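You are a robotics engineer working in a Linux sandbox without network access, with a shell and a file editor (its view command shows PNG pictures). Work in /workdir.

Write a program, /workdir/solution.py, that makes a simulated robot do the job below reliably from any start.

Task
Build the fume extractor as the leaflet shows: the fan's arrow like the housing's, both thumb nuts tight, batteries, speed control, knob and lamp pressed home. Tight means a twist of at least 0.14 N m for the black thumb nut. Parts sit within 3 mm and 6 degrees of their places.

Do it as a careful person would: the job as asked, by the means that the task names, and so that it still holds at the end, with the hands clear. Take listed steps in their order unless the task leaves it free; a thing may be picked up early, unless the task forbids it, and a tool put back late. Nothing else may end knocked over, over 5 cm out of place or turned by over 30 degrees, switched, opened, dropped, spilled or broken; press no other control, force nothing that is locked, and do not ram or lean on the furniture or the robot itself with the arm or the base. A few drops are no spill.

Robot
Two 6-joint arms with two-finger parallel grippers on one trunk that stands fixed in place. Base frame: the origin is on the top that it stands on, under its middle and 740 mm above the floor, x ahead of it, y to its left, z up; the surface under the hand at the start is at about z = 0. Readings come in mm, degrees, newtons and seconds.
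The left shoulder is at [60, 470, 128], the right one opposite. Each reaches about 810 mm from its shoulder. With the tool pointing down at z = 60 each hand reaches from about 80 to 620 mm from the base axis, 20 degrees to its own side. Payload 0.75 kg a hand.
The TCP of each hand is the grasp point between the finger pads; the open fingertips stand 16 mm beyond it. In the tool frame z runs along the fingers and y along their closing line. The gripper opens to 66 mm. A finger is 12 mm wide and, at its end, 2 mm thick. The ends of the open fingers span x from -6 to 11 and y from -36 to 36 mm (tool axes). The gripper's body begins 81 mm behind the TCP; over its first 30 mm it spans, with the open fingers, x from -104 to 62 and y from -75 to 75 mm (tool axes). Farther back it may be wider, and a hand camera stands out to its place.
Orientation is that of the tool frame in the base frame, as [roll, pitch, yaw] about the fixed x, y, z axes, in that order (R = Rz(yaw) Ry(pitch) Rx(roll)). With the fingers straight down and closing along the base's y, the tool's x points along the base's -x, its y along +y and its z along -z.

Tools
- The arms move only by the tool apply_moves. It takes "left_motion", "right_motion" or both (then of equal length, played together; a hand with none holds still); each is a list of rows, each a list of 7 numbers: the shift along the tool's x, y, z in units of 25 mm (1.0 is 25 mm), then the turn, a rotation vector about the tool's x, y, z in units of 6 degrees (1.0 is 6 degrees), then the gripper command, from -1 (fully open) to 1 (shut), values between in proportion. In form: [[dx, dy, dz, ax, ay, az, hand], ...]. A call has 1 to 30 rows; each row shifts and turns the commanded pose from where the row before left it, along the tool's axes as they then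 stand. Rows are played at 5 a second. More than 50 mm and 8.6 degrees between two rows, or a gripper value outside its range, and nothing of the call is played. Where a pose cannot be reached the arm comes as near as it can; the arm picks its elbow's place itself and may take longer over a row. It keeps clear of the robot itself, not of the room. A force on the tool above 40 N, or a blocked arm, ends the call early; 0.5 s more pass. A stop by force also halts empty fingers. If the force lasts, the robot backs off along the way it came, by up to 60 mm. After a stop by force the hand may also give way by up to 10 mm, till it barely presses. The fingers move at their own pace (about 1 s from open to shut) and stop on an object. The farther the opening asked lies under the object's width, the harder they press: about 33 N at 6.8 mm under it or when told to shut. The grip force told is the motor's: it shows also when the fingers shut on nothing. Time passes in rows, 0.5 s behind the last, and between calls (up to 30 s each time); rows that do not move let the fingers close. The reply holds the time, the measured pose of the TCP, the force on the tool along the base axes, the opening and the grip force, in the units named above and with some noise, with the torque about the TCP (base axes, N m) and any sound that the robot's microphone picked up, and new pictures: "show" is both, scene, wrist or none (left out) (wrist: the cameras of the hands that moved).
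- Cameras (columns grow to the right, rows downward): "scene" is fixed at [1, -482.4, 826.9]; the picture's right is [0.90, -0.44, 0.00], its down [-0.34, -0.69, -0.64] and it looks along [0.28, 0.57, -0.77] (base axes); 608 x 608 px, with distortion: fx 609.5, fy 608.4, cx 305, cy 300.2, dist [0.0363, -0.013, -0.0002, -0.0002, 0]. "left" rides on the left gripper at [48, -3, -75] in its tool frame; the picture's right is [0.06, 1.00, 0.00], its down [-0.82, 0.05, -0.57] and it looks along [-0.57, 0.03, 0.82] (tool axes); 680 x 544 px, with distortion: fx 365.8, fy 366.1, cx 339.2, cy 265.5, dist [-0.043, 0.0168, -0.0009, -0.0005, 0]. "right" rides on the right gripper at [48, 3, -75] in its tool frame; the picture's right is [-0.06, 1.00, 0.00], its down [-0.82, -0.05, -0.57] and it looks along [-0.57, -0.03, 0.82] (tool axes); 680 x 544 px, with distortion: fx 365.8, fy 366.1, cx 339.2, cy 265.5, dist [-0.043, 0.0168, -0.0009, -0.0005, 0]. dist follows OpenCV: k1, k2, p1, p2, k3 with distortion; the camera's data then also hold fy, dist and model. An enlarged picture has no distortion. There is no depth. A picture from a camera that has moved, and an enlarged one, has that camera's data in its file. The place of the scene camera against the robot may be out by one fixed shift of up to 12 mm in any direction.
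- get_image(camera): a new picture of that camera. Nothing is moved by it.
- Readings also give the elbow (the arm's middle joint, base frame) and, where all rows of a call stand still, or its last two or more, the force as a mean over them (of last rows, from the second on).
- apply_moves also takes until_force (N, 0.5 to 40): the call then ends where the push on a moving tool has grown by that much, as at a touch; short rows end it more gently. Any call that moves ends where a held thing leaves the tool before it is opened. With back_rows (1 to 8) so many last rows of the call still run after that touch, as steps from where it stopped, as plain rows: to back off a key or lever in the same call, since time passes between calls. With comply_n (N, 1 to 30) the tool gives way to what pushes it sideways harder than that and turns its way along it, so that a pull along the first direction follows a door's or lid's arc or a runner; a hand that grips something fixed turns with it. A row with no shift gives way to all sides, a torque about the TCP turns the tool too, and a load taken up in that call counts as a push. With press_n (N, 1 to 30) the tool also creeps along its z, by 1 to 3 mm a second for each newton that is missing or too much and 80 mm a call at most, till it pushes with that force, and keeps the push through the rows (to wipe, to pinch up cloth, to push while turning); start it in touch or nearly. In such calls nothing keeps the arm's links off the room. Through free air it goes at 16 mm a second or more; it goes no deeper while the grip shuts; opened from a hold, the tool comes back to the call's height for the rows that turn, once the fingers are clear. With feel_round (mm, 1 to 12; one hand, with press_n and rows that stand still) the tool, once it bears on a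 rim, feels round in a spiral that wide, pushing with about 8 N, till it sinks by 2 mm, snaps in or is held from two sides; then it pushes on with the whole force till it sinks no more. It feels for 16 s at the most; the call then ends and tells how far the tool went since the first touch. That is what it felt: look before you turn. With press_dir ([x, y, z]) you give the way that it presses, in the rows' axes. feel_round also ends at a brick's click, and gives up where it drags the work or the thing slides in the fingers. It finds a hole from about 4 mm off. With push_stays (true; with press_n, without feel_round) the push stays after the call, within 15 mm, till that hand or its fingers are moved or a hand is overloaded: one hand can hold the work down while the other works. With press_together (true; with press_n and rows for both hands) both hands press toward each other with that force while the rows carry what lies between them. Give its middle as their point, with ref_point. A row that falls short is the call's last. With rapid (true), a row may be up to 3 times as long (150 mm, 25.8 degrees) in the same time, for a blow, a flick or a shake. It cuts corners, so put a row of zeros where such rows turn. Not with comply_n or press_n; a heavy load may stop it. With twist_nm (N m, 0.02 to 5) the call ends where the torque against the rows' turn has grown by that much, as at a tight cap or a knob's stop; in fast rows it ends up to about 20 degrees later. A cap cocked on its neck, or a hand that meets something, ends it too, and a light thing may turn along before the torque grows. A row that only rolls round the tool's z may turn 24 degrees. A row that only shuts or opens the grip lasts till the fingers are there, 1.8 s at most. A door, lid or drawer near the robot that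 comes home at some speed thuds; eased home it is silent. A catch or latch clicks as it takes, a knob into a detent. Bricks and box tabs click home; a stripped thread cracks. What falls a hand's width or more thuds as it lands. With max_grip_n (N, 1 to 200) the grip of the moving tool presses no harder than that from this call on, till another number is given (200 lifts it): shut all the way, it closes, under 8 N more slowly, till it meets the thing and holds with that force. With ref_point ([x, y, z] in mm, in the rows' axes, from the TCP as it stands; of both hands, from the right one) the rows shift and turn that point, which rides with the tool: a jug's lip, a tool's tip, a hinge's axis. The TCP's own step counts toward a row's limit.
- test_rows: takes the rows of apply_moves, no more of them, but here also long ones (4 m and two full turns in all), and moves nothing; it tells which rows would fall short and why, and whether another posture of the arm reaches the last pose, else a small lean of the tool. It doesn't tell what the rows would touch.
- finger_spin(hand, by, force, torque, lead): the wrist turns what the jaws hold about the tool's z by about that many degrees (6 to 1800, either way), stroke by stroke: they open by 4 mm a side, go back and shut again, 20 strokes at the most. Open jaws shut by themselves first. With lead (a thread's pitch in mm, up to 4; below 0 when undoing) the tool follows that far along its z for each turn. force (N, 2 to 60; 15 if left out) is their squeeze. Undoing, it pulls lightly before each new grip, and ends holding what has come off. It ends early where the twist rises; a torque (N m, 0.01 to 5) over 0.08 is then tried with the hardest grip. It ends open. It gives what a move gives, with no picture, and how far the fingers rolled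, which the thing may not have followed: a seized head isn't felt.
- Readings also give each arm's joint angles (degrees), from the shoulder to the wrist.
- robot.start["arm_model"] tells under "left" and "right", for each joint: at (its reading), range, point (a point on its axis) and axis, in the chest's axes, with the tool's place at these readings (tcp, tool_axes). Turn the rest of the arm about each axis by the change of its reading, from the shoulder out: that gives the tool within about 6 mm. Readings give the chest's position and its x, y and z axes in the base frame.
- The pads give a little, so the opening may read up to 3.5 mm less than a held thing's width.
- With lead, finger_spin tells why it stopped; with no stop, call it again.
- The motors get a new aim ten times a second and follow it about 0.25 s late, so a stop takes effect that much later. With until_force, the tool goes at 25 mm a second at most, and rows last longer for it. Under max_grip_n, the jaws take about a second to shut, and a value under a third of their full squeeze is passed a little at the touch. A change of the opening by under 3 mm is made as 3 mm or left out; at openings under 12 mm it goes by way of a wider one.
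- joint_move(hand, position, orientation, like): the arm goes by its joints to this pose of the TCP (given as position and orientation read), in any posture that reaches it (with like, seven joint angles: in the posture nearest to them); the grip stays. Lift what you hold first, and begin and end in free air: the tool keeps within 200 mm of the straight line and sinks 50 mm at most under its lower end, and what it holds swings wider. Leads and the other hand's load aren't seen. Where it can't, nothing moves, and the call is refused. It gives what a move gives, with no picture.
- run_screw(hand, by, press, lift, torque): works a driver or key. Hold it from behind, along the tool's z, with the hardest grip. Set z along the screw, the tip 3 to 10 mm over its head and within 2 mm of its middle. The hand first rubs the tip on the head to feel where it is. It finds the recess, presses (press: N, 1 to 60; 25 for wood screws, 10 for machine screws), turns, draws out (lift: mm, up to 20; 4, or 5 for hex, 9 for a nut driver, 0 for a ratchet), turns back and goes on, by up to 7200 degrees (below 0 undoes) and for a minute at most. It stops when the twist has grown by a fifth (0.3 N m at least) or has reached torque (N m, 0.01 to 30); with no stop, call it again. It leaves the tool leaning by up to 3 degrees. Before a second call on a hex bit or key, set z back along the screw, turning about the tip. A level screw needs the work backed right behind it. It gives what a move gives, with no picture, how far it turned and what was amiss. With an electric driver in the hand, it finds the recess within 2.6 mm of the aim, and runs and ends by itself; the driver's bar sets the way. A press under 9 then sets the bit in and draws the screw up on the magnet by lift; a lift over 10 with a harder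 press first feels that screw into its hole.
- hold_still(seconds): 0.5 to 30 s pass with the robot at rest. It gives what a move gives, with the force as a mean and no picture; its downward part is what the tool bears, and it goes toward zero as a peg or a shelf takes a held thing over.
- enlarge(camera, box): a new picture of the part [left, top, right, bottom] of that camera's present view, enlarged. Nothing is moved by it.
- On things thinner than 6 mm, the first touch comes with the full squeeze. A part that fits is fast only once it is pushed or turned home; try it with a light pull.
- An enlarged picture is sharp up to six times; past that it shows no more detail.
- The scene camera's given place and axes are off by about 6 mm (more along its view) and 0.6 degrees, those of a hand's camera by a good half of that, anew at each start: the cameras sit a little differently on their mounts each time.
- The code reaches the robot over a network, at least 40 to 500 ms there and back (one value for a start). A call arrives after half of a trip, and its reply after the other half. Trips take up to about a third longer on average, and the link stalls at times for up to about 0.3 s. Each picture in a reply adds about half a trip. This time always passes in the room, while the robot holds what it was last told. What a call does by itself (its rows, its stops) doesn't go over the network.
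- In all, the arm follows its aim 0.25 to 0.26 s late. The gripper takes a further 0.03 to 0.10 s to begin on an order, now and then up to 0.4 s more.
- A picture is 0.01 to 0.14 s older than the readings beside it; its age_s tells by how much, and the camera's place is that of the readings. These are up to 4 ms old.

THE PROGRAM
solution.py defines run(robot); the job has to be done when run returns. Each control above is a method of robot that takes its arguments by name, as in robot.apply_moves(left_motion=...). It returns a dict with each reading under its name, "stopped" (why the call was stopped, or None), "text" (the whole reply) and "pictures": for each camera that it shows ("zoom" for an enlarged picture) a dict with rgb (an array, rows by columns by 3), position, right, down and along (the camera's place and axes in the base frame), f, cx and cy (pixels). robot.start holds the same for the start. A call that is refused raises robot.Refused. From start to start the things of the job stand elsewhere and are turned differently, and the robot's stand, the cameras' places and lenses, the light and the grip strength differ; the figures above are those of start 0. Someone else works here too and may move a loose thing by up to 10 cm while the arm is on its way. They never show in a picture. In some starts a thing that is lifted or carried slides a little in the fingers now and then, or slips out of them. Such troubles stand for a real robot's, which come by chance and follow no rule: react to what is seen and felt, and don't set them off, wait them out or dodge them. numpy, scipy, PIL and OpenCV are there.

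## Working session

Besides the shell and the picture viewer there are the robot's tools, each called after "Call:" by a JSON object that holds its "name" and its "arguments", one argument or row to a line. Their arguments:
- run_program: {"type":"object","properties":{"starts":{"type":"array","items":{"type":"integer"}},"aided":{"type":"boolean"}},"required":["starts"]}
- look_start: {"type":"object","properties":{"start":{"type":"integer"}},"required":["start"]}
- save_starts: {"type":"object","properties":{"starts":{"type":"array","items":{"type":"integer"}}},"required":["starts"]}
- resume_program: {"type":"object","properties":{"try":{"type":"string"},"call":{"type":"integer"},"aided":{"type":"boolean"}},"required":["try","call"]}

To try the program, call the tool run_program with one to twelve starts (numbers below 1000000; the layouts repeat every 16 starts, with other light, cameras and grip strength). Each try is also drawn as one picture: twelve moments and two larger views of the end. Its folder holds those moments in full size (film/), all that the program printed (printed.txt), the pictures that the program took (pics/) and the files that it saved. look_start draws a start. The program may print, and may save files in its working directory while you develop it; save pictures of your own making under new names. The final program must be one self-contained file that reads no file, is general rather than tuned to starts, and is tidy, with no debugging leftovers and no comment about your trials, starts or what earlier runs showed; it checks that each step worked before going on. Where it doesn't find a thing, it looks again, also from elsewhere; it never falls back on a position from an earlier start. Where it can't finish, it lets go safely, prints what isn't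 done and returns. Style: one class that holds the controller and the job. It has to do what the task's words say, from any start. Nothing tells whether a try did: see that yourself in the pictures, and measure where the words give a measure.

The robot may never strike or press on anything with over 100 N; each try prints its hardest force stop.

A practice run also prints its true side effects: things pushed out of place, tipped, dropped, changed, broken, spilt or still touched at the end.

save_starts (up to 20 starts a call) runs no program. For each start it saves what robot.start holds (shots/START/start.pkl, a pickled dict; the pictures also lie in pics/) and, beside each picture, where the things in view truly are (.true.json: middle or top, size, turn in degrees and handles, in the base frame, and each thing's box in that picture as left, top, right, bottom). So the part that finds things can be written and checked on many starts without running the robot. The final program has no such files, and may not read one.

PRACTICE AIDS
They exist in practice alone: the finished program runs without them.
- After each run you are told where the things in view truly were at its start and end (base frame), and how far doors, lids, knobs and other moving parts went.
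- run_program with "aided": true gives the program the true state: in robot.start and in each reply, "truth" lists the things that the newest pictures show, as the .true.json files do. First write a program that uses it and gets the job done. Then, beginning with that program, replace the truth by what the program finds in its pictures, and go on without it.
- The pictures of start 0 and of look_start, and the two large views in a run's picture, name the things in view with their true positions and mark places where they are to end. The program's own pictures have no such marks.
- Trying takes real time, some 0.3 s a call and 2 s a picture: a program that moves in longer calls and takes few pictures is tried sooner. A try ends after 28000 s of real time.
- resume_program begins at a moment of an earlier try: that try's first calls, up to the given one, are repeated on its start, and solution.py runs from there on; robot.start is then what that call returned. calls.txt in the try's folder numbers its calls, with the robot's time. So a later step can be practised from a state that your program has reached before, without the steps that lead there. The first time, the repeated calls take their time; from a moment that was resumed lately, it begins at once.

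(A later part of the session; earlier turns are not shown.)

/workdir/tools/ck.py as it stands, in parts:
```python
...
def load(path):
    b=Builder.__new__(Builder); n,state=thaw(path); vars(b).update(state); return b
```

```bash
cd /workdir; cat src/85_handling.py src/86_sliding.py src/87_fitting.py; cat dev/common.py dev/expB.py
```

```text
    # ------------------------------------------------------------ handling

    def widest_gap(self, maps, tool, width, gaps):
        """The widest of some gaps by which the fingers can stand off a part without meeting anything."""
        fitting = [gap for gap in gaps if clearance(maps, tool[None], *gripper_points(width + gap))[0] > 0]
        return max(fitting[0] if fitting else gaps[-1], 12.5 - width)

    def sight_part(self, arm, part, reaches):
        """Looks at a part from where the hand is. Returns its pose as the hand has to meet it."""
        view, others = self.look(arm), self.bodies(part)
        alone = judged([view], part.kind, part.pose, others, [4, 4, 1, 1.5, 1.5, 5], reaches)
        if alone.quality < 0.3:
            raise Lost(f"the {part.kind.name} is not where it was", part)
        if np.linalg.norm(difference(alone.pose, part.pose, alone.pivot)[:3]) > 4:
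            part.views = []
        part.pose = nearest_twin(part.kind, alone.pose, part.pose)
        return self.tool(arm) @ inverse(view.tool) @ part.pose

    def pick(self, move):
        """Takes a part from where it lies and lifts it clear."""
        arm, part, kind = self.use(move.arm), move.part, move.part.kind
        hold = inverse(part.pose) @ move.pick
        up = unit(Z - move.pick[2, 1] * move.pick[:3, 1])
        gap = self.widest_gap(self.maps(part), move.pick, move.width, (22, 16, 12, 9, 7))
        tips = carry(move.pick, gripper_points(move.width + gap)[0])[:, 2].min()
        clear = carry(part.pose, kind.form.corners)[:, 2].max() - tips + 4
        arm.opening = OPEN
        self.travel(arm, self.within_reach(arm, shifted(move.pick, up * (clear + 22))))
        first = self.sight_part(arm, part, (14, 7, 3))
        if np.linalg.norm(difference(first @ hold, move.pick)[:3]) > 7:
            raise Trouble(f"the {kind.name} has shifted")
        arm.opening = min(move.width + gap, OPEN)
        self.glide(arm, shifted(first @ hold, up * clear), 12.0, still=2)
        goal = self.sight_part(arm, part, (7, 3)) @ hold
        point = carry(goal, PAD)
        self.settle(arm, shifted(goal, up * clear), point + up * clear, within=min(1.2, gap / 8))
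        self.glide(arm, goal, 7.0)
        if self.settle(arm, goal, point, within=0.9, tries=3) > 3.5:
            raise Trouble(f"the fingers do not get to the {kind.name}")
        in_hand = inverse(self.tool(arm)) @ goal @ inverse(hold)
        self.set_opening(arm, 0)
        if not -4.5 < arm.width - move.width < 2:
            raise Lost(f"the fingers missed the {kind.name}", part)
        squeezed = in_hand @ hold
        in_hand = nudged(in_hand, np.r_[-carry(squeezed, PAD)[1] * Y, turn_vector(swing(squeezed[:3, 1], Y))],
                         carry(squeezed, PAD))
        arm.held = Record(part=part, in_hand=in_hand, width=move.width, reading=arm.width, origin=part.pose)
        arm.held.grasp = hold
        part.pose, part.views = None, []
        self.lift(arm, 22.0, up)

    def within_reach(self, arm, tool):
        """The joints for a tool pose; if it is out of reach, for the same point with the tool leaning a little."""
        toward = unit(np.cross(Z, arm.shoulder[:3, 3] - tool[:3, 3]))
        options = self.joints_for(arm, np.array([nudged(tool, np.r_[0, 0, 0, toward * lean], carry(tool, PAD))
                                                 for lean in np.arange(0, 25, 1.5)]))
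        return options[np.minimum(leeway(options), 1).argmax()]

    def lift(self, arm, height, up=Z):
        start = self.tool(arm)
        path = np.array([self.within_reach(arm, shifted(start, up * h)) for h in np.linspace(0, height, 8)])
        self.follow(arm, paced(np.unwrap(path, axis=0, period=360), 10.0), learn=False)

    def sight_load(self, arm):
        """Measures how the held part sits in the fingers, where it may have slid."""
        held, view = arm.held, self.look(arm)
        kind, axes = held.part.kind, np.kron(np.eye(2), view.tool[:3, :3])
        hold = axes @ np.diag(np.array([3, 0.7, 3, 1, 4, 1.0]) ** -2) @ axes.T
        pivot, expected = carry(view.tool, PAD), view.tool @ held.in_hand
        best = fit([view], kind.form, expected, hold, self.bodies(), pivot=pivot, reaches=(8, 4, 3), limit=400)
        if best.score < 0.55:
            for slide, twist in itertools.product((0, 4, 8), (0, -7, 7, -15, 15)):
                start = nudged(expected, np.r_[-slide * Z, twist * view.tool[:3, 1]], pivot)
                other = fit([view], kind.form, start, hold, self.bodies(), pivot=pivot, reaches=(12, 5, 3), limit=200)
                best = other if other.score > best.score + 0.04 else best
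        if best.score > 0.35:
            held.in_hand = inverse(view.tool) @ best.pose
        return best.score

    def push(self, arm, goal, force, rows=4, speed=6.0):
        """Moves the tool down toward a pose, with a force that builds up on the last part of the way."""
        start = self.tool(arm)
        step = difference(goal, start)
        path = paced(self.joints_for(arm, np.array([nudged(start, step * s) for s in np.linspace(0, 1, 12)])), speed)
        press = np.outer(np.r_[np.zeros(len(path)), np.linspace(0, force, rows + 1)[1:]], [0, 0, -1, 0, 0, 0])
        return self.follow(arm, np.vstack([path, np.tile(path[-1], (rows, 1))]), still=2, press=press)

    def relax(self, arm):
        """Takes all force off the tool, where it is."""
        self.follow(arm, np.tile(self.joints(arm), (2, 1)), learn=False)

    def release(self, arm):
        """Lets go of the held part and draws the fingers up clear of it."""
        held, tool = arm.held, self.tool(arm)
        part = held.part
        gap = self.widest_gap(self.maps(), tool, held.width, (16, 12, 9, 6, 4))
        part.pose, arm.held = tool @ held.in_hand, None
        self.set_opening(arm, held.width + gap)
        tips = carry(tool, gripper_points(held.width + gap)[0])[:, 2].min()
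        self.lift(arm, carry(part.pose, part.kind.form.corners)[:, 2].max() - tips + 20)

    def bring(self, arm, goal, height):
        """Carries the held part to some height over a pose, and returns the nearest twin of that pose."""
        held = arm.held
        self.travel(arm, self.within_reach(arm, shifted(goal @ inverse(held.in_hand), Z * height)), 36.0)
        self.sight_load(arm)
        return nearest_twin(held.part.kind, goal, self.tool(arm) @ held.in_hand)

    def put_down(self, arm, goal):
        goal = self.bring(arm, goal, 22)
        tool = goal @ inverse(arm.held.in_hand)
        self.glide(arm, shifted(tool, 5 * Z), 8.0)
        self.settle(arm, shifted(tool, 5 * Z), within=1.5, tries=2)
        self.push(arm, shifted(tool, -Z), 1.5, rows=1, speed=3.0)
        self.relax(arm)
        self.release(arm)

    # ------------------------------------------------------------ moving things that can't be grasped

    def slide_plan(self, part, goal, maps):
        """How two fingertips on top of a part can slide it to a pose, if nothing is in its way."""
        kind = part.kind
        middle = carry(part.pose, kind.middle)
        step = difference(goal, part.pose, middle)
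        stages = [nudged(np.eye(4), step * share, middle) for share in np.linspace(0, 1, 16)]
        outline = carry(part.pose, kind.form.points)
        floor = max(outline[:, 2].min(), BOARD.top) + 2
        if heights_at(maps, 0, np.array([carry(stage, outline) for stage in stages[2:]])).max() > floor:
            return None
        opening = np.clip(1.6 * np.linalg.norm((outline - middle)[:, :2], axis=1).mean() - 22, 0, 50)
        touch = pose((*middle[:2], outline[:, 2].max()))
        tools = np.array([touch @ spin @ turned(180 * Y) @ pose(-TIP) for spin in spins(15)])
        plan = self.easiest(np.array(stages)[None, ::3] @ tools[:, None], opening, maps)
        return plan and Record(**vars(plan), opening=opening, goal=goal)

    def slide(self, part, plan):
        arm = self.use(plan.arm)
        arm.opening = plan.opening
        self.travel(arm, self.within_reach(arm, shifted(plan.tools[0], 18 * Z)))
        self.glide(arm, shifted(plan.tools[0], 4 * Z), 6.0)
        self.push(arm, plan.tools[0], 3.0, rows=1, speed=3.0)
        self.follow(arm, paced(self.joints_for(arm, plan.tools), 7.0, 3.0), still=2, learn=False, press_n=5.0)
        part.pose, part.views = plan.goal, []
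        self.lift(arm, 25.0)
        if not self.examine(part):
            raise Lost(f"the {part.kind.name} did not slide as meant", part)

    def tip_plan(self, y, maps):
        """How the fingertips can tip a flat fan up over the board's near edge, at some place along it."""
        edge, touch = np.array([BOARD.x0, y, BOARD.top]), np.array([-80.0, 0, 16.5 - BOARD.top])
        if heights_at(maps, 2, edge + np.array([(x, v, 0) for x in range(-80, 30, 5) for v in range(-40, 41, 5)])
                      ).max() > BOARD.top:
            return None
        angles = np.linspace(0, 95, 20)
        tips = edge + np.array([turn(Y * angle) @ touch for angle in angles])
        paths = [[pose(tip, turn(Y * (angle / 4 - 18)) @ turn(180 * X)) @ pose(-TIP - 5.5 * X)
                  for tip, angle in zip(tips, angles)]]
        plan = self.easiest(np.array(paths), 40.0, maps)
        return plan and Record(**vars(plan), edge=edge, pushes=unit(edge - tips))

    def tip_up(self, part, plan):
        arm = self.use(plan.arm)
        arm.opening = 40.0
        behind = carry(part.pose, part.kind.form.corners)[:, 0].min() - (BOARD.x0 - 80) - 7
        start = shifted(plan.tools[0], X * behind)
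        self.travel(arm, self.within_reach(arm, shifted(start, 25 * Z)))
        self.look(arm)
        self.glide(arm, start, 7.0)
        self.settle(arm, start, within=1.2, tries=3)
        self.glide(arm, plan.tools[0], 4.0, learn=False)
        rows = np.r_[0, 0, 0, np.arange(len(plan.tools))]
        forces = plan.pushes[rows] * np.minimum(3 + 2.5 * np.arange(len(rows)), 9)[:, None]
        self.follow(arm, self.joints_for(arm, plan.tools[rows]), still=2, press=np.c_[forces, 0 * forces])
        self.relax(arm)
        part.pose, part.views = nudged(nudged(part.pose, np.r_[-behind - 7, 0, 0, 0, 0, 0]),
                                       np.r_[0, 0, 0, 90 * Y], plan.edge), []
        self.lift(arm, 25.0)
        if not self.examine(part):
            raise Lost("the fan did not stand up", part)

    def stand_up(self, part):
        """A fan that lies flat is too wide for the fingers: it is slid to the board's edge and tipped up over it."""
        maps, middle = self.maps(part), carry(part.pose, part.kind.middle)
        askew = (np.arctan2(part.pose[1, 0], part.pose[0, 0]) / RAD + 45) % 90 - 45
        plan = self.tip_plan(middle[1], maps)
        if plan and abs(askew) < 9 and -62 < middle[0] - BOARD.x0 < -36:
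            return self.tip_up(part, plan)
        for y in sorted(np.arange(-330.0, 331, 10), key=lambda y: abs(y - middle[1])):
            goal = set_down(part.kind, turned(-askew * Z) @ part.pose, np.array([BOARD.x0 - 49, y]))
            plan = all(self.tip_plan(y + off, maps) for off in (-12, 12)) and self.slide_plan(part, goal, maps)
            if plan:
                return self.slide(part, plan)
        raise Trouble("the fan lies flat where it can't be stood up")

    # ------------------------------------------------------------ fitting

    def height_over(self, arm, seat):
        return (self.tool(arm) @ arm.held.in_hand)[2, 3] - seat[2, 3]

    def line_up(self, arm, place, learn=True):
        """Brings the held part to a pose as exactly as the arm can."""
        held = arm.held
        self.glide(arm, place @ inverse(held.in_hand), 8.0, learn=learn)
        self.sight_load(arm)
        place = nearest_twin(held.part.kind, place, self.tool(arm) @ held.in_hand)
        self.settle(arm, place @ inverse(held.in_hand), place[:3, 3], within=0.55, tries=6)

    def enter(self, arm, seat, tries=9):
        """Lowers the held part into the guides of its seat; where it meets a rim, it tries again beside."""
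        held, entry = arm.held, arm.held.part.kind.entry
        depth = min(7.0, entry - 2)
        for attempt in range(tries):
            above = shifted(seat, Z * (entry + 3) + spiral(attempt))
            self.line_up(arm, above, learn=attempt == 0)
            self.push(arm, shifted(above, -Z * (3 + depth)) @ inverse(held.in_hand), 2.0, rows=1, speed=3.0)
            if self.height_over(arm, seat) < entry - 3:
                return
        raise Trouble(f"the {held.part.kind.name} does not go into its seat")

    def lower(self, arm, seat):
        """Lowers the held part along its guides, a little at a time so that a jam builds up no great force."""
        jams = 0
        while jams < 3:
            wanted = max(self.height_over(arm, seat) - 15, -1)
            self.push(arm, shifted(seat, Z * wanted) @ inverse(arm.held.in_hand), 4.0, rows=1, speed=10.0)
            if self.height_over(arm, seat) > wanted + 8:
                jams += 1
                self.line_up(arm, shifted(seat, Z * (self.height_over(arm, seat) + 4)), learn=False)
            elif wanted < 0:
                return
        raise Trouble(f"the {arm.held.part.kind.name} jams on the way into its seat")

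    def press(self, arm, force, rows=10):
        """Presses straight down with a force."""
        self.regain_aim(arm)
        down = -self.tool(arm)[2, :3]
        return self.send(arm, np.tile(arm.aim, (rows, 1)), press_n=force, press_dir=down.tolist())

    def gauge(self, part, seat, views):
        """Measures from the side how high a part stands over its seat."""
        kind, others = part.kind, self.bodies(part)
        seat = nearest_twin(kind, seat, part.pose)
        for _ in range(4):
            heights = {0, 4, 8, round(np.clip(part.pose[2, 3] - seat[2, 3], 0, None) / 4) * 4}
            results = [judged(views, kind, shifted(seat, Z * height), others, [0.5, 0.5, 3, 1, 1, 1])
                       for height in heights if views]
            best = max(results, key=lambda result: result.quality, default=None)
            if best and best.quality > 0.25 and best.information[2, 2] > 30:
                part.pose = best.pose
                return best.pose[2, 3] - seat[2, 3]
            views = views[-1:] + [self.look_at(carry(seat, kind.form.high * Z), views, part,
                                               distance=(150, 230), slant=(22, 48))]
        raise Lost(f"the {kind.name} is not in its seat", part)

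    def press_down(self, part, force):
        """Presses on top of a part with the fingertips, which straddle the speed control's shaft."""
        top, opening = (26.0, 15.0) if part.kind is CONTROL else (part.kind.form.high[2], 0.0)
        touch = pose(part.pose[:3, 3] + top * Z)
        tools = [touch @ spin @ turned((180 + lean) * Y) @ pose(-TIP) for spin in spins(15) for lean in (0, 9, -9, 18, -18)]
        plan = self.easiest(np.array(tools)[:, None], opening, self.maps(part))
        if not plan:
            raise Trouble(f"there is no room to press the {part.kind.name}")
        arm, tool = self.use(plan.arm), plan.tools[0]
        arm.opening = opening
        self.travel(arm, self.within_reach(arm, shifted(tool, 22 * Z)))
        self.look(arm)
        self.glide(arm, shifted(tool, 4 * Z), 7.0)
        self.settle(arm, shifted(tool, 4 * Z), touch[:3, 3], within=1.0, tries=3)
        self.push(arm, shifted(tool, -Z), 5.0, rows=2, speed=3.0)
        self.press(arm, force)
        self.lift(arm, 25.0)



import pickle, time, io, os, sys, traceback
np.set_printoptions(precision=2, suppress=True, linewidth=200)
KINDS = {k.name: k for k, _ in STEPS}
NOTES = None
def note(*a):
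    print(f'[{ROBOT.n} {ROBOT.clock:.0f}s]', *a, file=NOTES, flush=True)
class Logged:
    def __init__(s, robot): s.r = robot; s.start = robot.start; s.Refused = robot.Refused; s.log = []; s.n = 0; s.clock = robot.start.get('clock', 0)
    def __getattr__(s, name):
        def call(**k):
            r = getattr(s.r, name)(**k); s.n += 1; s.clock = r.get('clock', s.clock); s.last = r
            s.log.append((name, k, {a: b for a, b in r.items() if a != 'pictures'}))
            if r.get('stopped'): note('   STOP', name, r['stopped'])
            extra = [l for l in r.get('text', '').split('\n') if not l.startswith(('clock', 'left_', 'right_', 'chest', 'left joints', 'right joints', 'stops so far'))]
            if any(extra): note('   TEXT', ' / '.join(extra)[:400])
            return r
        return call
def slim(v): return Record(**{**vars(v), 'smooth': None, 'slopes': None, 'masks': None, 'ground': None, 'novel': None})
class P(pickle.Pickler):
    def persistent_id(s, o):
        if isinstance(o, Record):
            for n, k in KINDS.items():
                if o is k: return ('k', n)
                if o is k.form: return ('f', n)
        if isinstance(o, np.ndarray) and o.ndim == 3 and o.size > 500000:
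            return ('i', cv2.imencode('.png', o)[1].tobytes()) if o.dtype == np.uint8 else ('n', 0)
        if isinstance(o, np.ndarray) and o.ndim == 2 and o.size > 200000: return ('n', 0)
class U(pickle.Unpickler):
    def persistent_load(s, p):
        return None if p[0] == 'n' else cv2.imdecode(np.frombuffer(p[1], np.uint8), 1) if p[0] == 'i' else KINDS[p[1]] if p[0] == 'k' else KINDS[p[1]].form
    def find_class(s, m, n): return globals()[n] if 'run_path' in m else super().find_class(m, n)
def thaw(path):
    n, state = U(open(path, 'rb')).load()
    for v in state['views'] + [v for p in state['parts'] for v in p.views]: v.smooth = cv2.GaussianBlur(v.rgb.astype(np.float32), (0, 0), .7)
    return n, state
def checkpoint(b, tag='', full=False):
    state = {k: v for k, v in vars(b).items() if k != 'robot' and not callable(v)}
    state['cached_maps'] = (None, None)
    if not full: state['views'] = b.views[-1:]
    P(open(f'ck{ROBOT.n}.pkl', 'wb')).dump((ROBOT.n, state)); note('CHECKPOINT', tag)
def begin(robot, resume=None):
    global ROBOT, NOTES
    ROBOT = Logged(robot); NOTES = open('notes.txt', 'w')
    if resume:
        b = Builder.__new__(Builder); ROBOT.n, state = thaw(resume); vars(b).update(state); b.robot = ROBOT
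    else: b = Builder(ROBOT)
    os.makedirs('looks', exist_ok=True)
    def wrap(name, after):
        f = getattr(b, name)
        def g(*a, **k):
            before = {arm.side: (b.tool(arm), arm.held and arm.held.in_hand) for arm in b.arms}
            r = f(*a, **k); after(before, r, *a[:after.__code__.co_argcount - 2]); return r
        setattr(b, name, g)
    def keep(view, bodies):
        im = view.rgb.copy()
        for form, where, c in bodies:
            for u, v in trace(view, form, where, [(f, w) for f, w, _ in bodies if f is not form], 2500).pixels.round().astype(int): im[v, u] = c
        cv2.imwrite(f'looks/{ROBOT.n}.jpg', im[..., ::-1], [1, 92])
    def everything(): return [(f, w, (255, 0, 255) if f is SITE else (0, 255, 255)) for f, w in b.bodies() if f is not TABLE]
    def looked(before, view, arm):
        b.last_view = view; note('look', arm.side[0], f'{view.score:.2f}', difference(view.tool, before[arm.side][0]))
    def loaded(before, r, arm):
        h = arm.held; note('  load', f'{r:.2f}', 'change', difference(h.in_hand, before[arm.side][1], PAD), 'vs nominal', difference(h.in_hand, inverse(h.grasp), PAD), 'w', arm.width)
        keep(b.last_view, everything() + [(h.part.kind.form, b.last_view.tool @ h.in_hand, (0, 255, 0))])
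    def sighted(before, r, arm, part, *a):
        note('  part', part.kind.name, carry(part.pose, part.kind.middle), 'axis', part.pose[:3, 2]); keep(b.last_view, everything())
    wrap('look', looked); wrap('sight_load', loaded); wrap('sight_part', sighted)
    wrap('settle', lambda before, r, arm, goal, point=None: note('  settle from', difference(before[arm.side][0], goal, point), 'to', difference(b.tool(arm), goal, point)))
    wrap('push', lambda before, r, arm, goal, force, *a: note('  push', force, 'miss', difference(b.tool(arm), goal, carry(goal, arm.held.in_hand[:3, 3] if arm.held else PAD)), 'F', arm.force))
    wrap('follow', lambda before, r, arm, path, **k: note('  followed', len(path), difference(b.tool(arm), arm.shoulder @ forward(path[-1])), arm.force) if sys._getframe(2).f_code.co_name in ('slide', 'tip_up') else 0)
    wrap('set_opening', lambda before, r, arm, o, *a: note('  opening', round(o, 1), arm.width, 'moved', difference(b.tool(arm), before[arm.side][0])))
    b.keep = lambda v: keep(v, everything())
    return b
def end(): pickle.dump(ROBOT.log, open('log.pkl', 'wb'))
def tell(m): note('PLAN', m.part.kind.name, m.arm.side, 'w', m.width, 'tilt', round(angle_between(m.pick[:3, 2], -Z)), '->', round(angle_between((m.goal @ inverse(m.part.pose) @ m.pick)[:3, 2], -Z)), 'seat' if m.seating else m.goal[:3, 3], 'cost', round(m.cost))
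def which_start(robot):
    def key(s): return np.r_[s['left_position'], s['right_position'], s['pictures']['scene']['position']]
    return int(np.argmin([np.abs(key(pickle.load(open(f'/workdir/shots/{i}/start.pkl', 'rb'))) - key(robot.start)).sum() for i in range(16)]))
def verify(b, arm, part, seat):
    v = b.look(arm); r = judged([v], part.kind, part.pose, b.bodies(part), [2, 2, 3, 2, 2, 2], (10, 6, 3)); part.pose = r.pose; b.keep(v)
    note('VERIFY', part.kind.name, f'q{r.quality:.2f} s{r.score:.2f}', difference(r.pose, seat))
def nut(b, arm, goal):
    held = arm.held
    q = b.joints(arm); q[5] = -140; b.travel(arm, q)
    goal = b.tool(arm) @ held.in_hand; goal = pose(STEPS[b.step][1], swing(goal[:3, 2], Z * np.sign(goal[2, 2])) @ goal[:3, :3])
    if goal[2, 2] < 0: held.in_hand = held.in_hand @ pose(12 * Z, turn(180 * Y)); goal = goal @ turned(180 * Y)
    b.line_up(arm, shifted(goal, 15 * Z)); goal = nearest_twin(NUT, goal, b.tool(arm) @ held.in_hand)
    b.push(arm, shifted(goal, 9 * Z) @ inverse(held.in_hand), 3.0, rows=1, speed=3.0); note('NUT height', b.height_over(arm, goal)); b.sight_load(arm)
    h = b.height_over(arm, goal)
    for k in range(2):
        tools = np.array([shifted(nudged(goal, np.r_[0, 0, 0, 0, 0, -a]), Z * (h - 1 - a / 360)) @ inverse(held.in_hand) for a in np.arange(0, 141, 7.0) + 140 * k])
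        path = b.joints_for(arm, tools); b.follow(arm, path, press=np.tile([0, 0, -3.0, 0, 0, 0], (len(path), 1)))
        note('NUT turned; height', b.height_over(arm, goal), 'xy', (b.tool(arm) @ held.in_hand)[:2, 3], 'F', arm.force, b.joints(arm), ROBOT.last[arm.side + '_torque'])
    b.relax(arm); note('relaxed', b.height_over(arm, goal)); t = b.tool(arm)
    b.glide(arm, shifted(t, 5 * Z), 3.0, learn=False); note('pulled', b.height_over(arm, goal), arm.force); b.sight_load(arm)
    b.glide(arm, shifted(t, -1 * Z), 3.0, learn=False); note('back', b.height_over(arm, goal)); checkpoint(b, 'nut started')
    part = held.part; in_hand = held.in_hand; arm.held = None
    for k in range(6):
        r = b.take(b.robot.finger_spin(hand=arm.side, by=1080, lead=0.8, torque=0.2)); arm.aim = None; arm.opening = arm.width
        note('SPIN', (b.tool(arm) @ in_hand)[:3, 3], b.joints(arm), arm.width, arm.force)
        part.pose = pose((*goal[:2, 3], (b.tool(arm) @ in_hand)[2, 3])); verify(b, arm, part, pose(goal[:3, 3]))
        if 'twist' in r['text'] or 'tight' in r['text']: break
    b.lift(arm, 35); part.fitted = True
def do_step(b, step):
    kind = STEPS[step][0]; b.step = step
    ms = [m for m in (b.plan(p, step) for p in b.parts if p.kind is kind and not p.fitted) if m]
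    if not ms: raise Trouble('no plan')
    m = min(ms, key=lambda m: m.cost); part = m.part
    for _ in range(5):
        tell(m); b.pick(m)
        if m.seating: break
        b.put_down(m.arm, m.goal); verify(b, m.arm, part, part.pose); part.pose = levelled(kind, part.pose); m = b.plan(part, step)
        if m is None: raise Trouble('no plan')
    arm = m.arm; goal = b.bring(arm, m.goal, kind.entry + 16)
    if kind is NUT: nut(b, arm, goal)
    else:
        b.enter(arm, goal); checkpoint(b, 'entered')
        if step < 9: b.lower(arm, goal)
        else:
            while b.height_over(arm, goal) > 0:
                h = b.height_over(arm, goal); b.push(arm, shifted(goal, Z * (h - 6)) @ inverse(arm.held.in_hand), 2.0, rows=1, speed=4.0); note('height', b.height_over(arm, goal))
                if b.height_over(arm, goal) > h - 1.5: break
            b.sight_load(arm)
            b.press(arm, 14); note('PRESSED height', b.height_over(arm, goal), difference(b.tool(arm) @ arm.held.in_hand, goal), arm.force)
        b.relax(arm); b.release(arm); part.fitted = True
    note('GAUGE', b.gauge(part, goal, [b.look(arm)])); b.keep(b.last_view)
    if step > 8:
        for f in (20, 30):
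            b.press_down(part, f); note('GAUGE after', f, b.gauge(part, goal, [])); b.keep(b.last_view)
    checkpoint(b, kind.name)
def run(robot):
    s = which_start(robot); b = begin(robot); note('start', s, os.getcwd())
    try:
        b.survey(); b.inventory()
        for p in b.parts[6:]: note(p.kind.name, None if p.pose is None else (carry(p.pose, p.kind.middle), p.pose[:3, 2]))
        checkpoint(b, 'inventory', True)
        for step in {3: (6, 7, 8), 5: (6, 8, 7), 6: (9, 10, 11, 13), 9: (11, 13, 12, 9), 7: (0,), 12: (0,)}[s]:
            try:
                if step == 0:
                    fan = b.parts[0]
                    for _ in range(5):
                        if abs(fan.pose[2, 1]) < .8: break
                        b.stand_up(fan); note('FAN', carry(fan.pose, FAN.middle), fan.pose[:3, 1], fan.pose[:3, 0]); b.keep(b.last_view); checkpoint(b)
                    b.read_arrow(fan)
                do_step(b, step)
            except Trouble as e:
                note('TROUBLE', e); print('TROUBLE', step, e)
                for arm in b.arms:
                    if arm.held and not isinstance(e, Lost): b.lift(arm, 30); b.put_down(arm, arm.held.origin)
                return
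    except Trouble as e: note('TROUBLE', e); print('TROUBLE', e)
    finally: end()
```

View /workdir/start0/pics/000_scene.png

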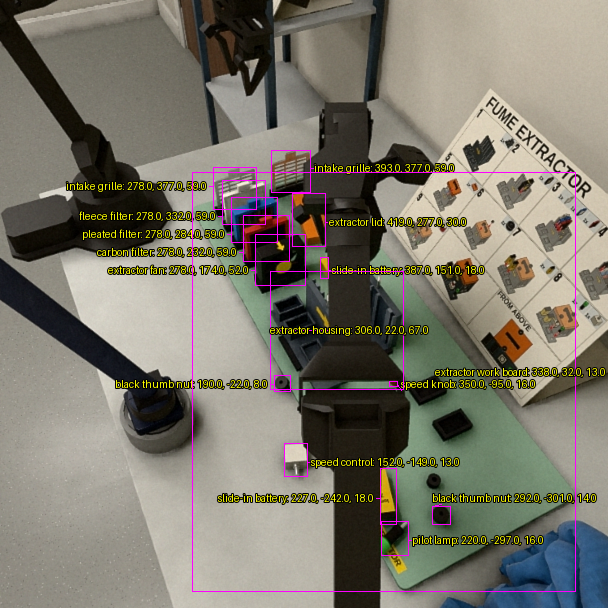

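```bash
cd /workdir; grep -n "" runs/014_start9/notes.txt | tail -70 | cut -c1-230; ls runs/014_start9 runs/014_start9/looks; cat tools/mont.py
```

```text
86:[132 311s] PLAN knob right w 19.5 tilt 3 -> 3 seat cost 9
87:[135 322s] look r 0.61 [-0.12  0.24 -0.37  0.11 -0.05 -0.09]
88:[135 322s]   part knob [126.11 -87.31  15.82] axis [0.01 0.01 1.  ]
89:[137 324s] look r 0.85 [ 0.1 -0.1 -0.   0.   0.   0. ]
90:[137 324s]   part knob [126.56 -87.43  15.87] axis [0.01 0.01 1.  ]
91:[140 327s]   settle from [ 1.46 -1.77 -0.44 -0.21 -0.09  0.07] to [ 0.37 -0.13 -0.78  0.17  0.09 -0.04]
92:[144 331s]   settle from [-1.05 -1.39 -3.24 -0.12  0.43 -0.01] to [ 0.91  0.21 -0.33  0.21  0.05 -0.02]
93:[145 332s]   opening 0 19.0 moved [-1.28 -1.92 -0.03 -0.62  0.26 -0.13]
94:[149 340s] look r 0.77 [-0.13  0.26  0.27  0.13  0.09  0.05]
95:[149 340s]   load 0.89 change [ 0.29 -0.15 -0.16  0.08 -0.03 -0.01] vs nominal [ 1.11 -0.15 -0.52  0.08  0.06 -0.01] w 19.0
96:[151 343s] look r 0.76 [ 0.11  0.07 -0.31 -0.06  0.13 -0.01]
97:[151 343s]   load 0.89 change [-0.02  0.01 -0.02  0.   -0.    0.  ] vs nominal [ 1.09 -0.14 -0.54  0.09  0.06 -0.01] w 19.0
98:[151 343s]   settle from [ 0.41  0.18  0.07 -0.26  0.03 -0.14] to [ 0.41  0.18  0.07 -0.26  0.03 -0.14]
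99:[152 345s]   push 2.0 miss [ 0.19  0.51  5.19  0.34 -0.16 -0.12] F [-1.6 -4.1 12.1]
100:[154 347s] look r 0.75 [ 0.25  0.21  0.58 -0.05  0.07 -0.1 ]
101:[154 347s]   load 0.90 change [-0.03  0.07  0.04  0.06  0.23 -0.  ] vs nominal [ 1.06 -0.07 -0.51  0.15  0.29 -0.01] w 19.0
102:[157 350s]   settle from [ 1.25  3.45  4.61  0.59  0.01 -0.29] to [-0.07  0.11 -0.32 -0.11  0.09 -0.14]
103:[158 352s]   push 2.0 miss [ 0.21  0.17  5.04  0.27 -0.1  -0.09] F [-0.2  0.1 11.9]
104:[160 354s] look r 0.75 [-0.15 -0.03  0.29 -0.06  0.07 -0.03]
105:[160 354s]   load 0.90 change [ 0.02  0.   -0.01  0.06  0.   -0.  ] vs nominal [ 1.08 -0.07 -0.52  0.21  0.29 -0.02] w 19.0
106:[162 356s]   settle from [ 0.55  2.11  2.9   0.1  -0.05  0.17] to [-0.27 -0.27 -0.57 -0.11  0.01  0.02]
107:[163 358s]   push 2.0 miss [ 0.22 -0.35 -2.18 -0.02 -0.08 -0.08] F [0.4 1.8 3.6]
108:[163 358s] CHECKPOINT entered
109:[164 360s]   push 2.0 miss [ 0.09  0.07  4.99 -0.01 -0.16 -0.01] F [-0.5 -4.4 11.4]
110:[164 360s] height 0.8083370215671977
111:[165 361s] look r 0.70 [-0.14  0.16  0.35 -0.06 -0.07  0.03]
112:[165 361s]   load 0.89 change [ 0.01 -0.01 -0.08 -0.07 -0.04  0.  ] vs nominal [ 1.09 -0.08 -0.59  0.14  0.26 -0.01] w 19.0
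113:[166 364s] PRESSED height 1.0829573873316463 [ 0.04  0.16  1.08  0.07 -0.33  0.15] [-0.2 -1.3 17.4]
114:[169 367s]   opening 28.5 29.1 moved [-0.5   0.1   0.09  0.1   0.1   0.01]
115:[171 370s] look r 0.76 [ 0.34  0.13  1.08  0.15 -0.02  0.16]
116:[171 370s] GAUGE 1.203202668570114
117:[175 381s] look l 0.83 [-0.15  0.08 -0.19  0.06 -0.17  0.04]
118:[179 385s]   settle from [-0.75  0.8   0.44  0.17 -0.1  -0.13] to [-0.91  1.51 -3.63  0.07  0.17 -0.08]
119:[180 387s]   push 5.0 miss [-0.62  0.04  1.28  0.03  0.05  0.02] F [-4.9 13.7  6. ]
120:[185 394s] look l 0.79 [-0.16  0.68 -0.31 -0.03  0.02  0.06]
121:[185 394s] GAUGE after 20 1.5049325925935833
122:[188 400s] look l 0.85 [-0.33  0.21 -0.18 -0.03 -0.18 -0.07]
123:[189 402s]   settle from [-0.26  0.35  0.23  0.21 -0.04 -0.08] to [-0.26  0.35  0.23  0.21 -0.04 -0.08]
124:[190 404s]   push 5.0 miss [-0.07 -0.17  0.57 -0.05  0.19  0.18] F [ 0.5 -2.4 13.4]
125:[191 406s]    TEXT heard: snap
126:[196 412s] look l 0.81 [ 0.04  0.32 -0.26 -0.05 -0.    0.03]
127:[196 412s] GAUGE after 30 -0.18469319059938272
128:[196 412s] CHECKPOINT knob
129:[196 412s] PLAN lamp right w 14.2 tilt 23 -> 63 seat cost 34
130:[199 422s] look r 0.97 [-0.03 -0.65  0.23 -0.11  0.03 -0.07]
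131:[199 422s]   part lamp [  77.52 -312.22   16.71] axis [0.9  0.43 0.06]
132:[201 425s] look r 0.93 [-0.  -0.1 -0.1  0.   0.   0. ]
133:[201 425s]   part lamp [  77.37 -312.62   16.84] axis [0.91 0.42 0.06]
134:[204 427s]   settle from [-1.32 -2.81 -3.12 -0.45  0.31  0.27] to [ 0.09  0.09  0.56  0.18 -0.14  0.06]
135:[208 431s]   settle from [-0.89 -1.14 -0.16  0.01  0.21 -0.21] to [-0.59 -0.67  0.28  0.15  0.19  0.09]
136:[209 433s]   opening 0 13.8 moved [ 0.   -0.1   0.1  -0.08 -0.04  0.04]
137:[213 442s] look r 0.81 [-0.59  0.18 -0.24  0.03  0.03 -0.  ]
138:[213 442s]   load 0.65 change [ 0.23  0.16 -0.81  0.04 -1.92 -0.08] vs nominal [-0.64  0.16 -0.89  0.04 -2.03 -0.08] w 13.8
139:[215 445s] look r 0.79 [ 0.07  0.02 -0.37  0.15 -0.04  0.02]
140:[215 445s]   load 0.66 change [-0.11  0.06  0.15  0.05 -0.79 -0.12] vs nominal [-0.74  0.22 -0.75  0.09 -2.82 -0.2 ] w 13.8
141:[217 447s]   settle from [ 0.28  0.88 -0.91  0.77  0.86 -0.39] to [ 0.08 -0.12  0.32 -0.1  -0.14 -0.07]
142:[218 449s]   push 2.0 miss [-0.34 -0.35 -1.83  0.03  0.39 -0.19] F [1.7 3.6 3.8]
143:[218 449s] CHECKPOINT entered
144:[219 451s]   push 2.0 miss [-0.24  0.07  5.02  0.6   0.27  0.28] F [ -7.8 -11.6  13.4]
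145:[219 451s] height 2.1986026285140454
146:[220 452s] look r 0.81 [-0.25  0.15  0.06  0.07  0.02 -0.04]
147:[220 452s]   load 0.64 change [ 0.02  0.04 -0.03 -0.03  0.2   0.05] vs nominal [-0.72  0.26 -0.77  0.06 -2.62 -0.15] w 13.8
148:[221 455s] PRESSED height 2.068969068028295 [-0.41  0.16  2.07  0.62  0.2   0.41] [ -6.6 -13.5  15.9]
149:[224 458s]   opening 18.2 17.7 moved [-0.11 -0.08 -0.29 -0.03  0.03 -0.21]
150:[226 461s] look r 0.88 [ 0.01  0.35 -0.31  0.08 -0.1  -0.08]
151:[228 466s] look r 0.77 [-0.35 -0.48  0.33  0.04 -0.01  0.02]
152:[230 470s] look r 0.80 [ 0.68  0.39  0.36 -0.11  0.08 -0.05]
153:[232 474s] look r 0.76 [ 0.06  0.64 -0.16 -0.21  0.1  -0.07]
154:[234 478s] look r 0.77 [ 0.01 -0.37  0.07  0.01  0.04 -0.01]
155:[234 478s] TROUBLE the lamp is not in its seat
runs/014_start9:
calls.txt
ck132.pkl
ck163.pkl
ck196.pkl
ck218.pkl
ck55.pkl
ck98.pkl
film
film.png
log.pkl
looks
notes.txt
pics
printed.txt
solution.py

runs/014_start9/looks:
100.jpg
106.jpg
119.jpg
132.jpg
135.jpg
137.jpg
149.jpg
151.jpg
154.jpg
160.jpg
165.jpg
171.jpg
185.jpg
196.jpg
199.jpg
201.jpg
213.jpg
215.jpg
220.jpg
58.jpg
60.jpg
68.jpg
76.jpg
79.jpg
81.jpg
92.jpg
94.jpg
import sys
from PIL import Image
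def mont(files,cols,out='/workdir/pics/m.png',scale=1.0):
    ims=[Image.open(f).convert('RGB') if isinstance(f,str) else Image.fromarray(f) for f in files]
    ims=[i.resize((int(i.width*scale),int(i.height*scale)),Image.LANCZOS) if scale!=1 else i for i in ims]
    w=max(i.width for i in ims);h=max(i.height for i in ims)
    M=Image.new('RGB',(w*cols,h*((len(ims)+cols-1)//cols)))
    for k,i in enumerate(ims): M.paste(i,(w*(k%cols),h*(k//cols)))
    M.save(out)
if __name__=='__main__':
    mont(sys.argv[3:],int(sys.argv[1]),scale=float(sys.argv[2]))
```

```bash
cd /workdir; ls runs/014_start9/pics | tail -20; sed -n 215,236p runs/014_start9/calls.txt | cut -c1-260
```

```text
231_right.json
231_right.png
233_right.json
233_right.png
246_right.json
246_right.png
248_right.json
248_right.png
253_right.json
253_right.png
259_right.json
259_right.png
262_right.json
262_right.png
264_right.json
264_right.png
266_right.json
266_right.png
268_right.json
268_right.png
215 444.6 s apply_moves
216 445.9 s apply_moves
217 446.6 s apply_moves
218 448.9 s apply_moves
219 450.9 s apply_moves
220 451.8 s apply_moves
221 454.8 s apply_moves
222 455.6 s joint_move
223 456.8 s apply_moves
224 457.8 s apply_moves
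225 460.2 s apply_moves
226 461.0 s apply_moves
227 465.1 s apply_moves
228 465.9 s apply_moves
229 469.6 s apply_moves
230 470.4 s apply_moves
231 473.7 s apply_moves
232 474.4 s apply_moves
233 477.7 s apply_moves
234 478.5 s apply_moves
```

```bash
cd /workdir; P=runs/014_start9/pics; python3 tools/mont.py 2 1 $P/248_right.png $P/253_right.png $P/259_right.png $P/262_right.png; python3 - <<'E'
import pickle,numpy as np
L=pickle.load(open('runs/014_start9/log.pkl','rb'))
for i in range(217,227):
    n,k,r=L[i]; print(i+1,n,np.round(r['right_position'],1),r['right_orientation'],r['right_force'],r['right_gripper_width'], [l for l in r['text'].splitlines() if 'heard' in l])
E
```

```text
218 apply_moves [261.4 -52.   54.6] [-176.9, 60.2, -43.5] [1.7, 3.6, 3.8] 13.8 []
219 apply_moves [261.6 -51.9  53.6] [-175.9, 60.5, -42.2] [-7.8, -11.6, 13.4] 13.8 []
220 apply_moves [261.6 -51.9  53.6] [-175.9, 60.5, -42.2] [-7.3, -10.3, 12.0] 13.8 []
221 apply_moves [261.6 -51.8  53.3] [-175.6, 60.6, -41.8] [-6.6, -13.5, 15.9] 13.8 []
222 joint_move [261.6 -51.9  53.4] [-175.6, 60.6, -41.7] [-2.2, -1.0, 0.4] 13.8 []
223 apply_moves [261.6 -51.9  53.6] [-175.6, 60.6, -41.7] [3.6, 3.6, -3.0] 13.8 []
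224 apply_moves [261.5 -52.   53.3] [-175.7, 60.6, -42.0] [7.2, 6.3, -5.1] 17.7 []
225 apply_moves [261.9 -51.1 113.5] [-175.7, 60.8, -42.1] [-0.3, -1.3, -6.1] 17.7 []
226 apply_moves [262.  -51.  113.8] [-175.6, 60.8, -42.0] [-0.9, -0.8, -5.5] 17.7 []
227 apply_moves [240.8 -92.2 142.9] [-149.6, -17.1, 13.9] [6.1, 7.1, 0.0] 66.0 []
```

View /workdir/pics/m.png

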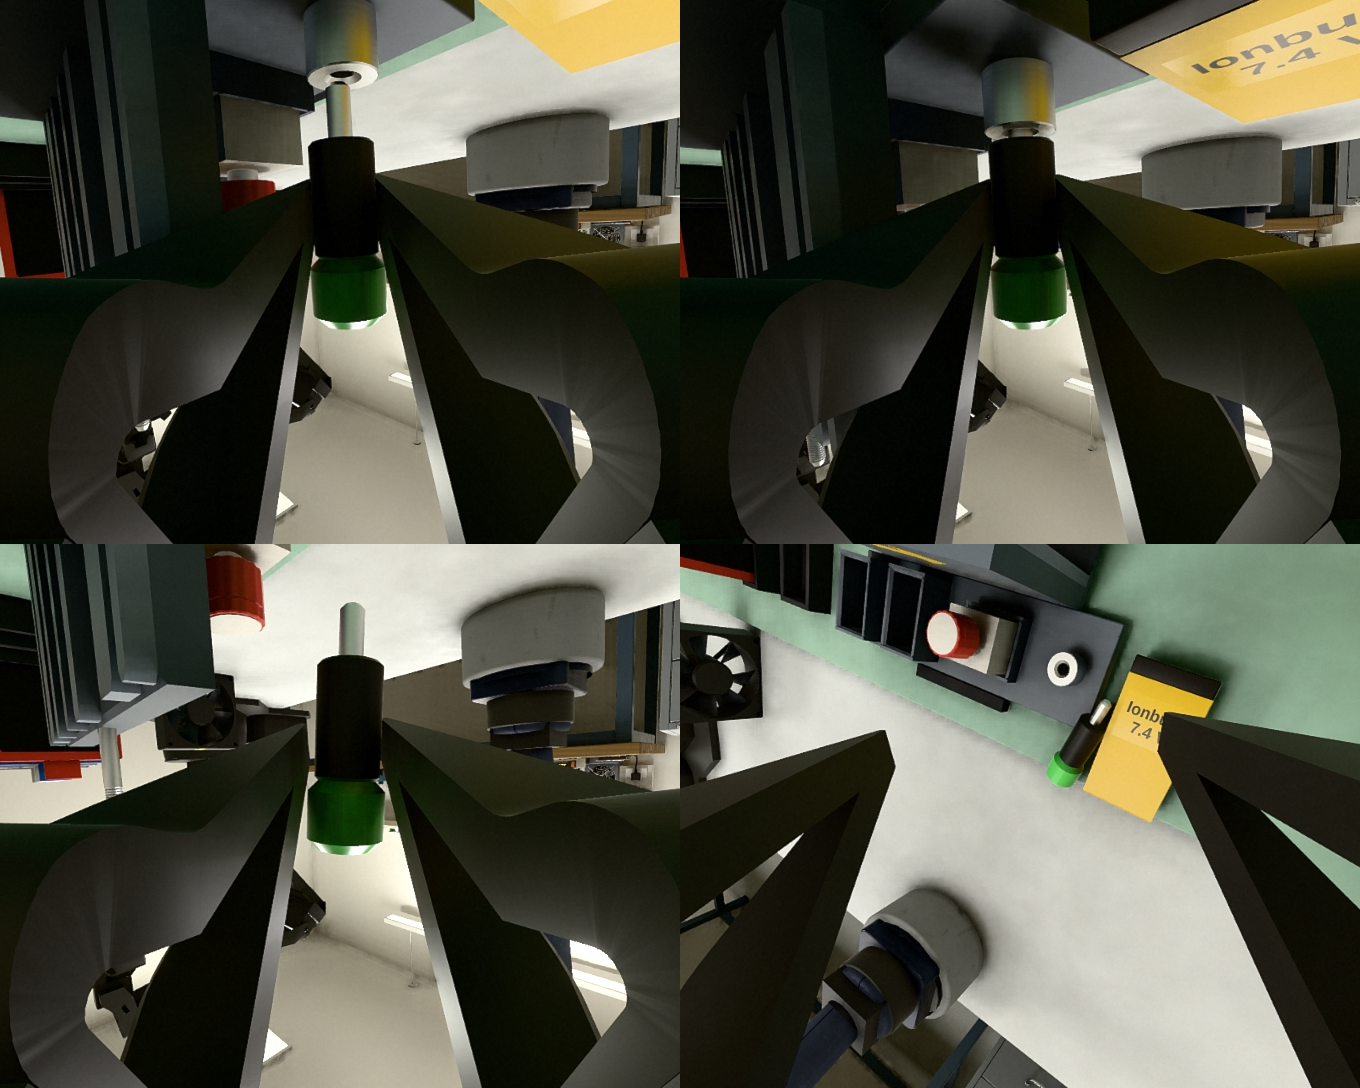

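```bash
cd /workdir; grep -n -A42 "PLAN thumb nut" runs/014_start3/notes.txt | cut -c1-330 | sed -n 1,75p; python3 - <<'E'
import pickle,numpy as np
s=pickle.load(open('shots/0/start.pkl','rb')); print(s['arm_model']['right']['range'])
E
```

```text
50:[70 167s] PLAN thumb nut right w 21.5 tilt 4 -> 4 [-220.    -45.      0.06] cost 67
51-[73 179s] look r 0.68 [-0.47  0.24  0.09 -0.06  0.22 -0.09]
52-[73 179s]   part thumb nut [ -87.24 -185.63   13.76] axis [-0.01 -0.01  1.  ]
53-[75 182s] look r 0.60 [-0.1   0.08  0.4  -0.11  0.12 -0.1 ]
54-[75 182s]   part thumb nut [ -87.39 -185.61   13.96] axis [-0.01 -0.01  1.  ]
55-[75 182s]   settle from [ 0.02  0.54  0.35 -0.12  0.16 -0.62] to [ 0.02  0.54  0.35 -0.12  0.16 -0.62]
56-[78 186s]   settle from [-0.5   0.27  1.37  0.31 -0.07 -0.06] to [-0.31  0.07 -0.18  0.06  0.07 -0.03]
57-[79 187s]   opening 0 20.4 moved [ 0.2   0.2   0.1   0.08 -0.05  0.  ]
58-[82 192s] look r 0.61 [-0.78  0.02 -0.48 -0.04 -0.01  0.02]
59-[82 192s]   load 0.67 change [-1.31 -0.1   1.66 -0.06 -4.02  0.  ] vs nominal [-1.38 -0.1   1.47 -0.06 -4.    0.  ] w 20.4
60-[85 196s]   settle from [-1.05 -0.36 -2.42 -0.29 -0.35  0.35] to [-0.09 -0.03 -1.75 -0.21  0.09  0.01]
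61-[86 198s]   push 1.5 miss [ 0.09 -0.43 -1.26  0.26 -0.1  -0.02] F [0.4 3.2 6.4]
62-[88 200s]   opening 37.5 37.2 moved [-0.    0.01  0.01  0.02 -0.1   0.  ]
63-[90 203s] look r 0.60 [ 0.31  0.07  0.25  0.13  0.   -0.06]
64-[90 203s] VERIFY thumb nut q0.76 s0.82 [-1.59 -0.6   1.43  0.02 -0.83  0.  ]
65:[90 203s] PLAN thumb nut left w 21.5 tilt 0 -> 0 seat cost 14
66-[93 213s] look l 0.85 [-0.15 -0.43  0.06 -0.06  0.05  0.03]
67-[93 213s]   part thumb nut [-221.85  -46.18    6.11] axis [0.   0.01 1.  ]
68-[95 216s] look l 0.73 [-0.   0.1 -0.2  0.   0.  -0. ]
69-[95 216s]   part thumb nut [-222.1   -45.68    6.23] axis [-0.    0.01  1.  ]
70-[95 216s]   settle from [-0.24 -0.12 -0.4   0.56  0.15 -0.6 ] to [-0.24 -0.12 -0.4   0.56  0.15 -0.6 ]
71-[99 220s]   settle from [-0.28  1.07 -0.06  0.36  0.08 -0.09] to [-1.03 -0.92  1.45 -0.3  -0.17 -0.18]
72-[100 221s]   opening 0 20.1 moved [-0.3  -0.11 -0.29  0.05 -0.09 -0.1 ]
73-[104 229s] look l 0.78 [ 0.2  -0.2  -0.1  -0.09 -0.05  0.09]
74-[104 229s]   load 0.68 change [-2.07  0.05  2.8  -0.03 -2.69 -0.01] vs nominal [-1.84  0.05  4.24 -0.03 -2.35 -0.01] w 20.1
75-[107 236s] look l 0.79 [ 0.22  0.06 -0.13 -0.04 -0.06  0.02]
76-[107 236s]   load 0.70 change [-0.06 -0.13  0.2  -0.02 -0.98  0.02] vs nominal [-1.97 -0.08  4.42 -0.05 -3.33  0.01] w 20.1
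77-[112 241s]   settle from [ 1.78  0.06 -0.54  0.97 -0.19  0.11] to [-0.03 -0.37  0.29 -0.02 -0.03  0.05]
78-[113 243s]   push 3.0 miss [-0.31  1.74 -1.33  0.21  0.16 -0.06] F [ 10.1 -14.4   4.6]
79-[113 243s] NUT height 7.674261501040178
80-[114 244s] look l 0.81 [-0.1   0.02 -0.19  0.08  0.02 -0.  ]
81-[114 244s]   load 0.70 change [ 0.    0.04 -0.04 -0.05 -0.   -0.01] vs nominal [-1.97 -0.03  4.38 -0.1  -3.33  0.  ] w 20.1
82-[115 249s] NUT turned; height 1.6478420632798816 xy [45.37 -1.19] F [ 6.3 -8.   7.5] [-53.17  51.35  25.38  -0.37 106.88   0.04] [0.09, 0.11, 0.12]
83-[116 254s] NUT turned; height 1.5238543272449903 xy [43.64  1.41] F [ 11.5 -17.5   5.2] [-54.23  40.61  45.43   2.33  92.1  139.46] [0.31, 0.1, 0.14]
84-[117 256s] relaxed 1.525786392288623
85-[118 257s] pulled 1.5560562012899908 [-13.4  17.9  -7.7]
86-[119 258s] look l 0.75 [-0.61 -0.67 -0.61  0.07 -0.12  0.18]
87-[119 258s]   load 0.69 change [ 0.83  0.14 -1.04 -0.01 -3.5  -0.02] vs nominal [-1.4   0.11  3.21 -0.11 -6.82 -0.02] w 20.1
88-[120 259s] back 2.2177276750571053
89-[120 259s] CHECKPOINT nut started
90-[121 290s]    STOP finger_spin the arm has no room for the strokes
91-[121 290s]    TEXT fingers rolled: 3.0 / strokes: 3 / stopped: the arm has no room for the strokes
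92-[121 290s] SPIN [ 45.12   0.57 114.91] [-54.3   40.23  46.5    2.77  90.72 175.64] 20.4 [-2.5  2.7  0.8]
93-[123 292s] look l 0.82 [-0.13  0.52  0.84  0.15 -0.12 -0.08]
94-[123 292s] VERIFY thumb nut q0.59 s0.76 [-0.73  1.8   1.98  1.97  1.41 -0.  ]
95-[124 315s]    STOP finger_spin the arm has no room for the strokes
96-[124 315s]    TEXT fingers rolled: 3.0 / strokes: 3 / stopped: the arm has no room for the strokes
97-[124 315s] SPIN [ 45.19   1.2  115.87] [-54.3   40.29  46.21   2.87  91.11 175.97] 20.5 [-1.1  2.1  0.9]
98-[126 317s] look l 0.80 [-0.53  0.32  0.75 -0.02  0.01  0.02]
99-[126 317s] VERIFY thumb nut q0.59 s0.76 [-0.78  1.86  2.52  1.91  0.97 -0.  ]
100-[127 339s]    STOP finger_spin the arm has no room for the strokes
101-[127 339s]    TEXT fingers rolled: 3.0 / strokes: 3 / stopped: the arm has no room for the strokes
102-[127 339s] SPIN [ 44.34   2.06 116.38] [-54.47  40.24  46.2    3.25  91.43 175.92] 20.7 [  8.3 -10.3   5.2]
103-[129 342s] look l 0.79 [-0.2   0.08  1.04 -0.05 -0.12 -0.04]
104-[129 342s] VERIFY thumb nut q0.53 s0.70 [-0.51  1.47  3.1   1.91  0.71 -0.01]
105-[130 365s]    STOP finger_spin the arm has no room for the strokes
106-[130 365s]    TEXT fingers rolled: 3.0 / strokes: 3 / stopped: the arm has no room for the strokes
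107-[130 365s] SPIN [ 44.56   1.96 117.53] [-54.56  40.02  46.4    3.51  91.2  175.95] 20.5 [  8.1 -11.3   5.2]
--
127:[145 435s] PLAN thumb nut right w 21.5 tilt 0 -> 0 seat cost 13
128-[148 446s] look r 0.93 [ 0.07 -0.04 -0.25 -0.02 -0.03  0.02]
129-[148 446s]   part thumb nut [  45.87 -260.21   13.92] axis [-0.01 -0.01  1.  ]
130-[150 449s] look r 0.92 [ 0.03 -0.13 -0.36  0.03  0.01 -0.03]
131-[150 449s]   part thumb nut [  45.9  -260.19   13.8 ] axis [-0. -0.  1.]
132-[152 451s]   settle from [ 1.68  3.61  0.12  0.46 -0.35 -0.3 ] to [ 0.59  0.49 -0.31  0.07  0.17  0.18]
133-[153 452s]   settle from [ 0.85 -0.14 -0.17 -0.17  0.01  0.13] to [ 0.85 -0.14 -0.17 -0.17  0.01  0.13]
134-[154 454s]   opening 0 20.8 moved [ 0.21 -0.18 -0.49 -0.13 -0.15  0.  ]
135-[158 461s] look r 0.71 [-0.76 -0.63 -0.22  0.07 -0.04  0.03]
136-[158 461s]   load 0.76 change [-1.88 -0.17  3.53  0.02 -2.88  0.02] vs nominal [-1.44 -0.17  3.38  0.02 -3.01  0.02] w 20.8
137-[161 469s] look r 0.69 [-0.34 -0.4   0.18  0.28  0.    0.09]
138-[161 469s]   load 0.79 change [ 0.18  0.    0.14  0.09 -1.72  0.01] vs nominal [-1.36 -0.17  3.48  0.1  -4.73  0.03] w 20.8
139-[167 474s]   settle from [ 1.04  0.97  2.26 -0.46  1.54 -0.15] to [-0.54  0.86  1.02  0.21 -0.05  0.21]
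140-[168 476s]   push 3.0 miss [ 2.73 -1.12  0.45  0.09 -0.3  -0.46] F [4.1 9.1 1.9]
141-[168 476s] NUT height 9.44832779645985
142-[169 477s] look r 0.68 [-0.04 -0.76  0.    0.16 -0.03 -0.1 ]
[[-175.0, 175.0], [-104.0, 70.0], [0.0, 0.0], [2.0, 178.0], [-175.0, 175.0], [-105.0, 126.0], [-175.0, 175.0]]
```

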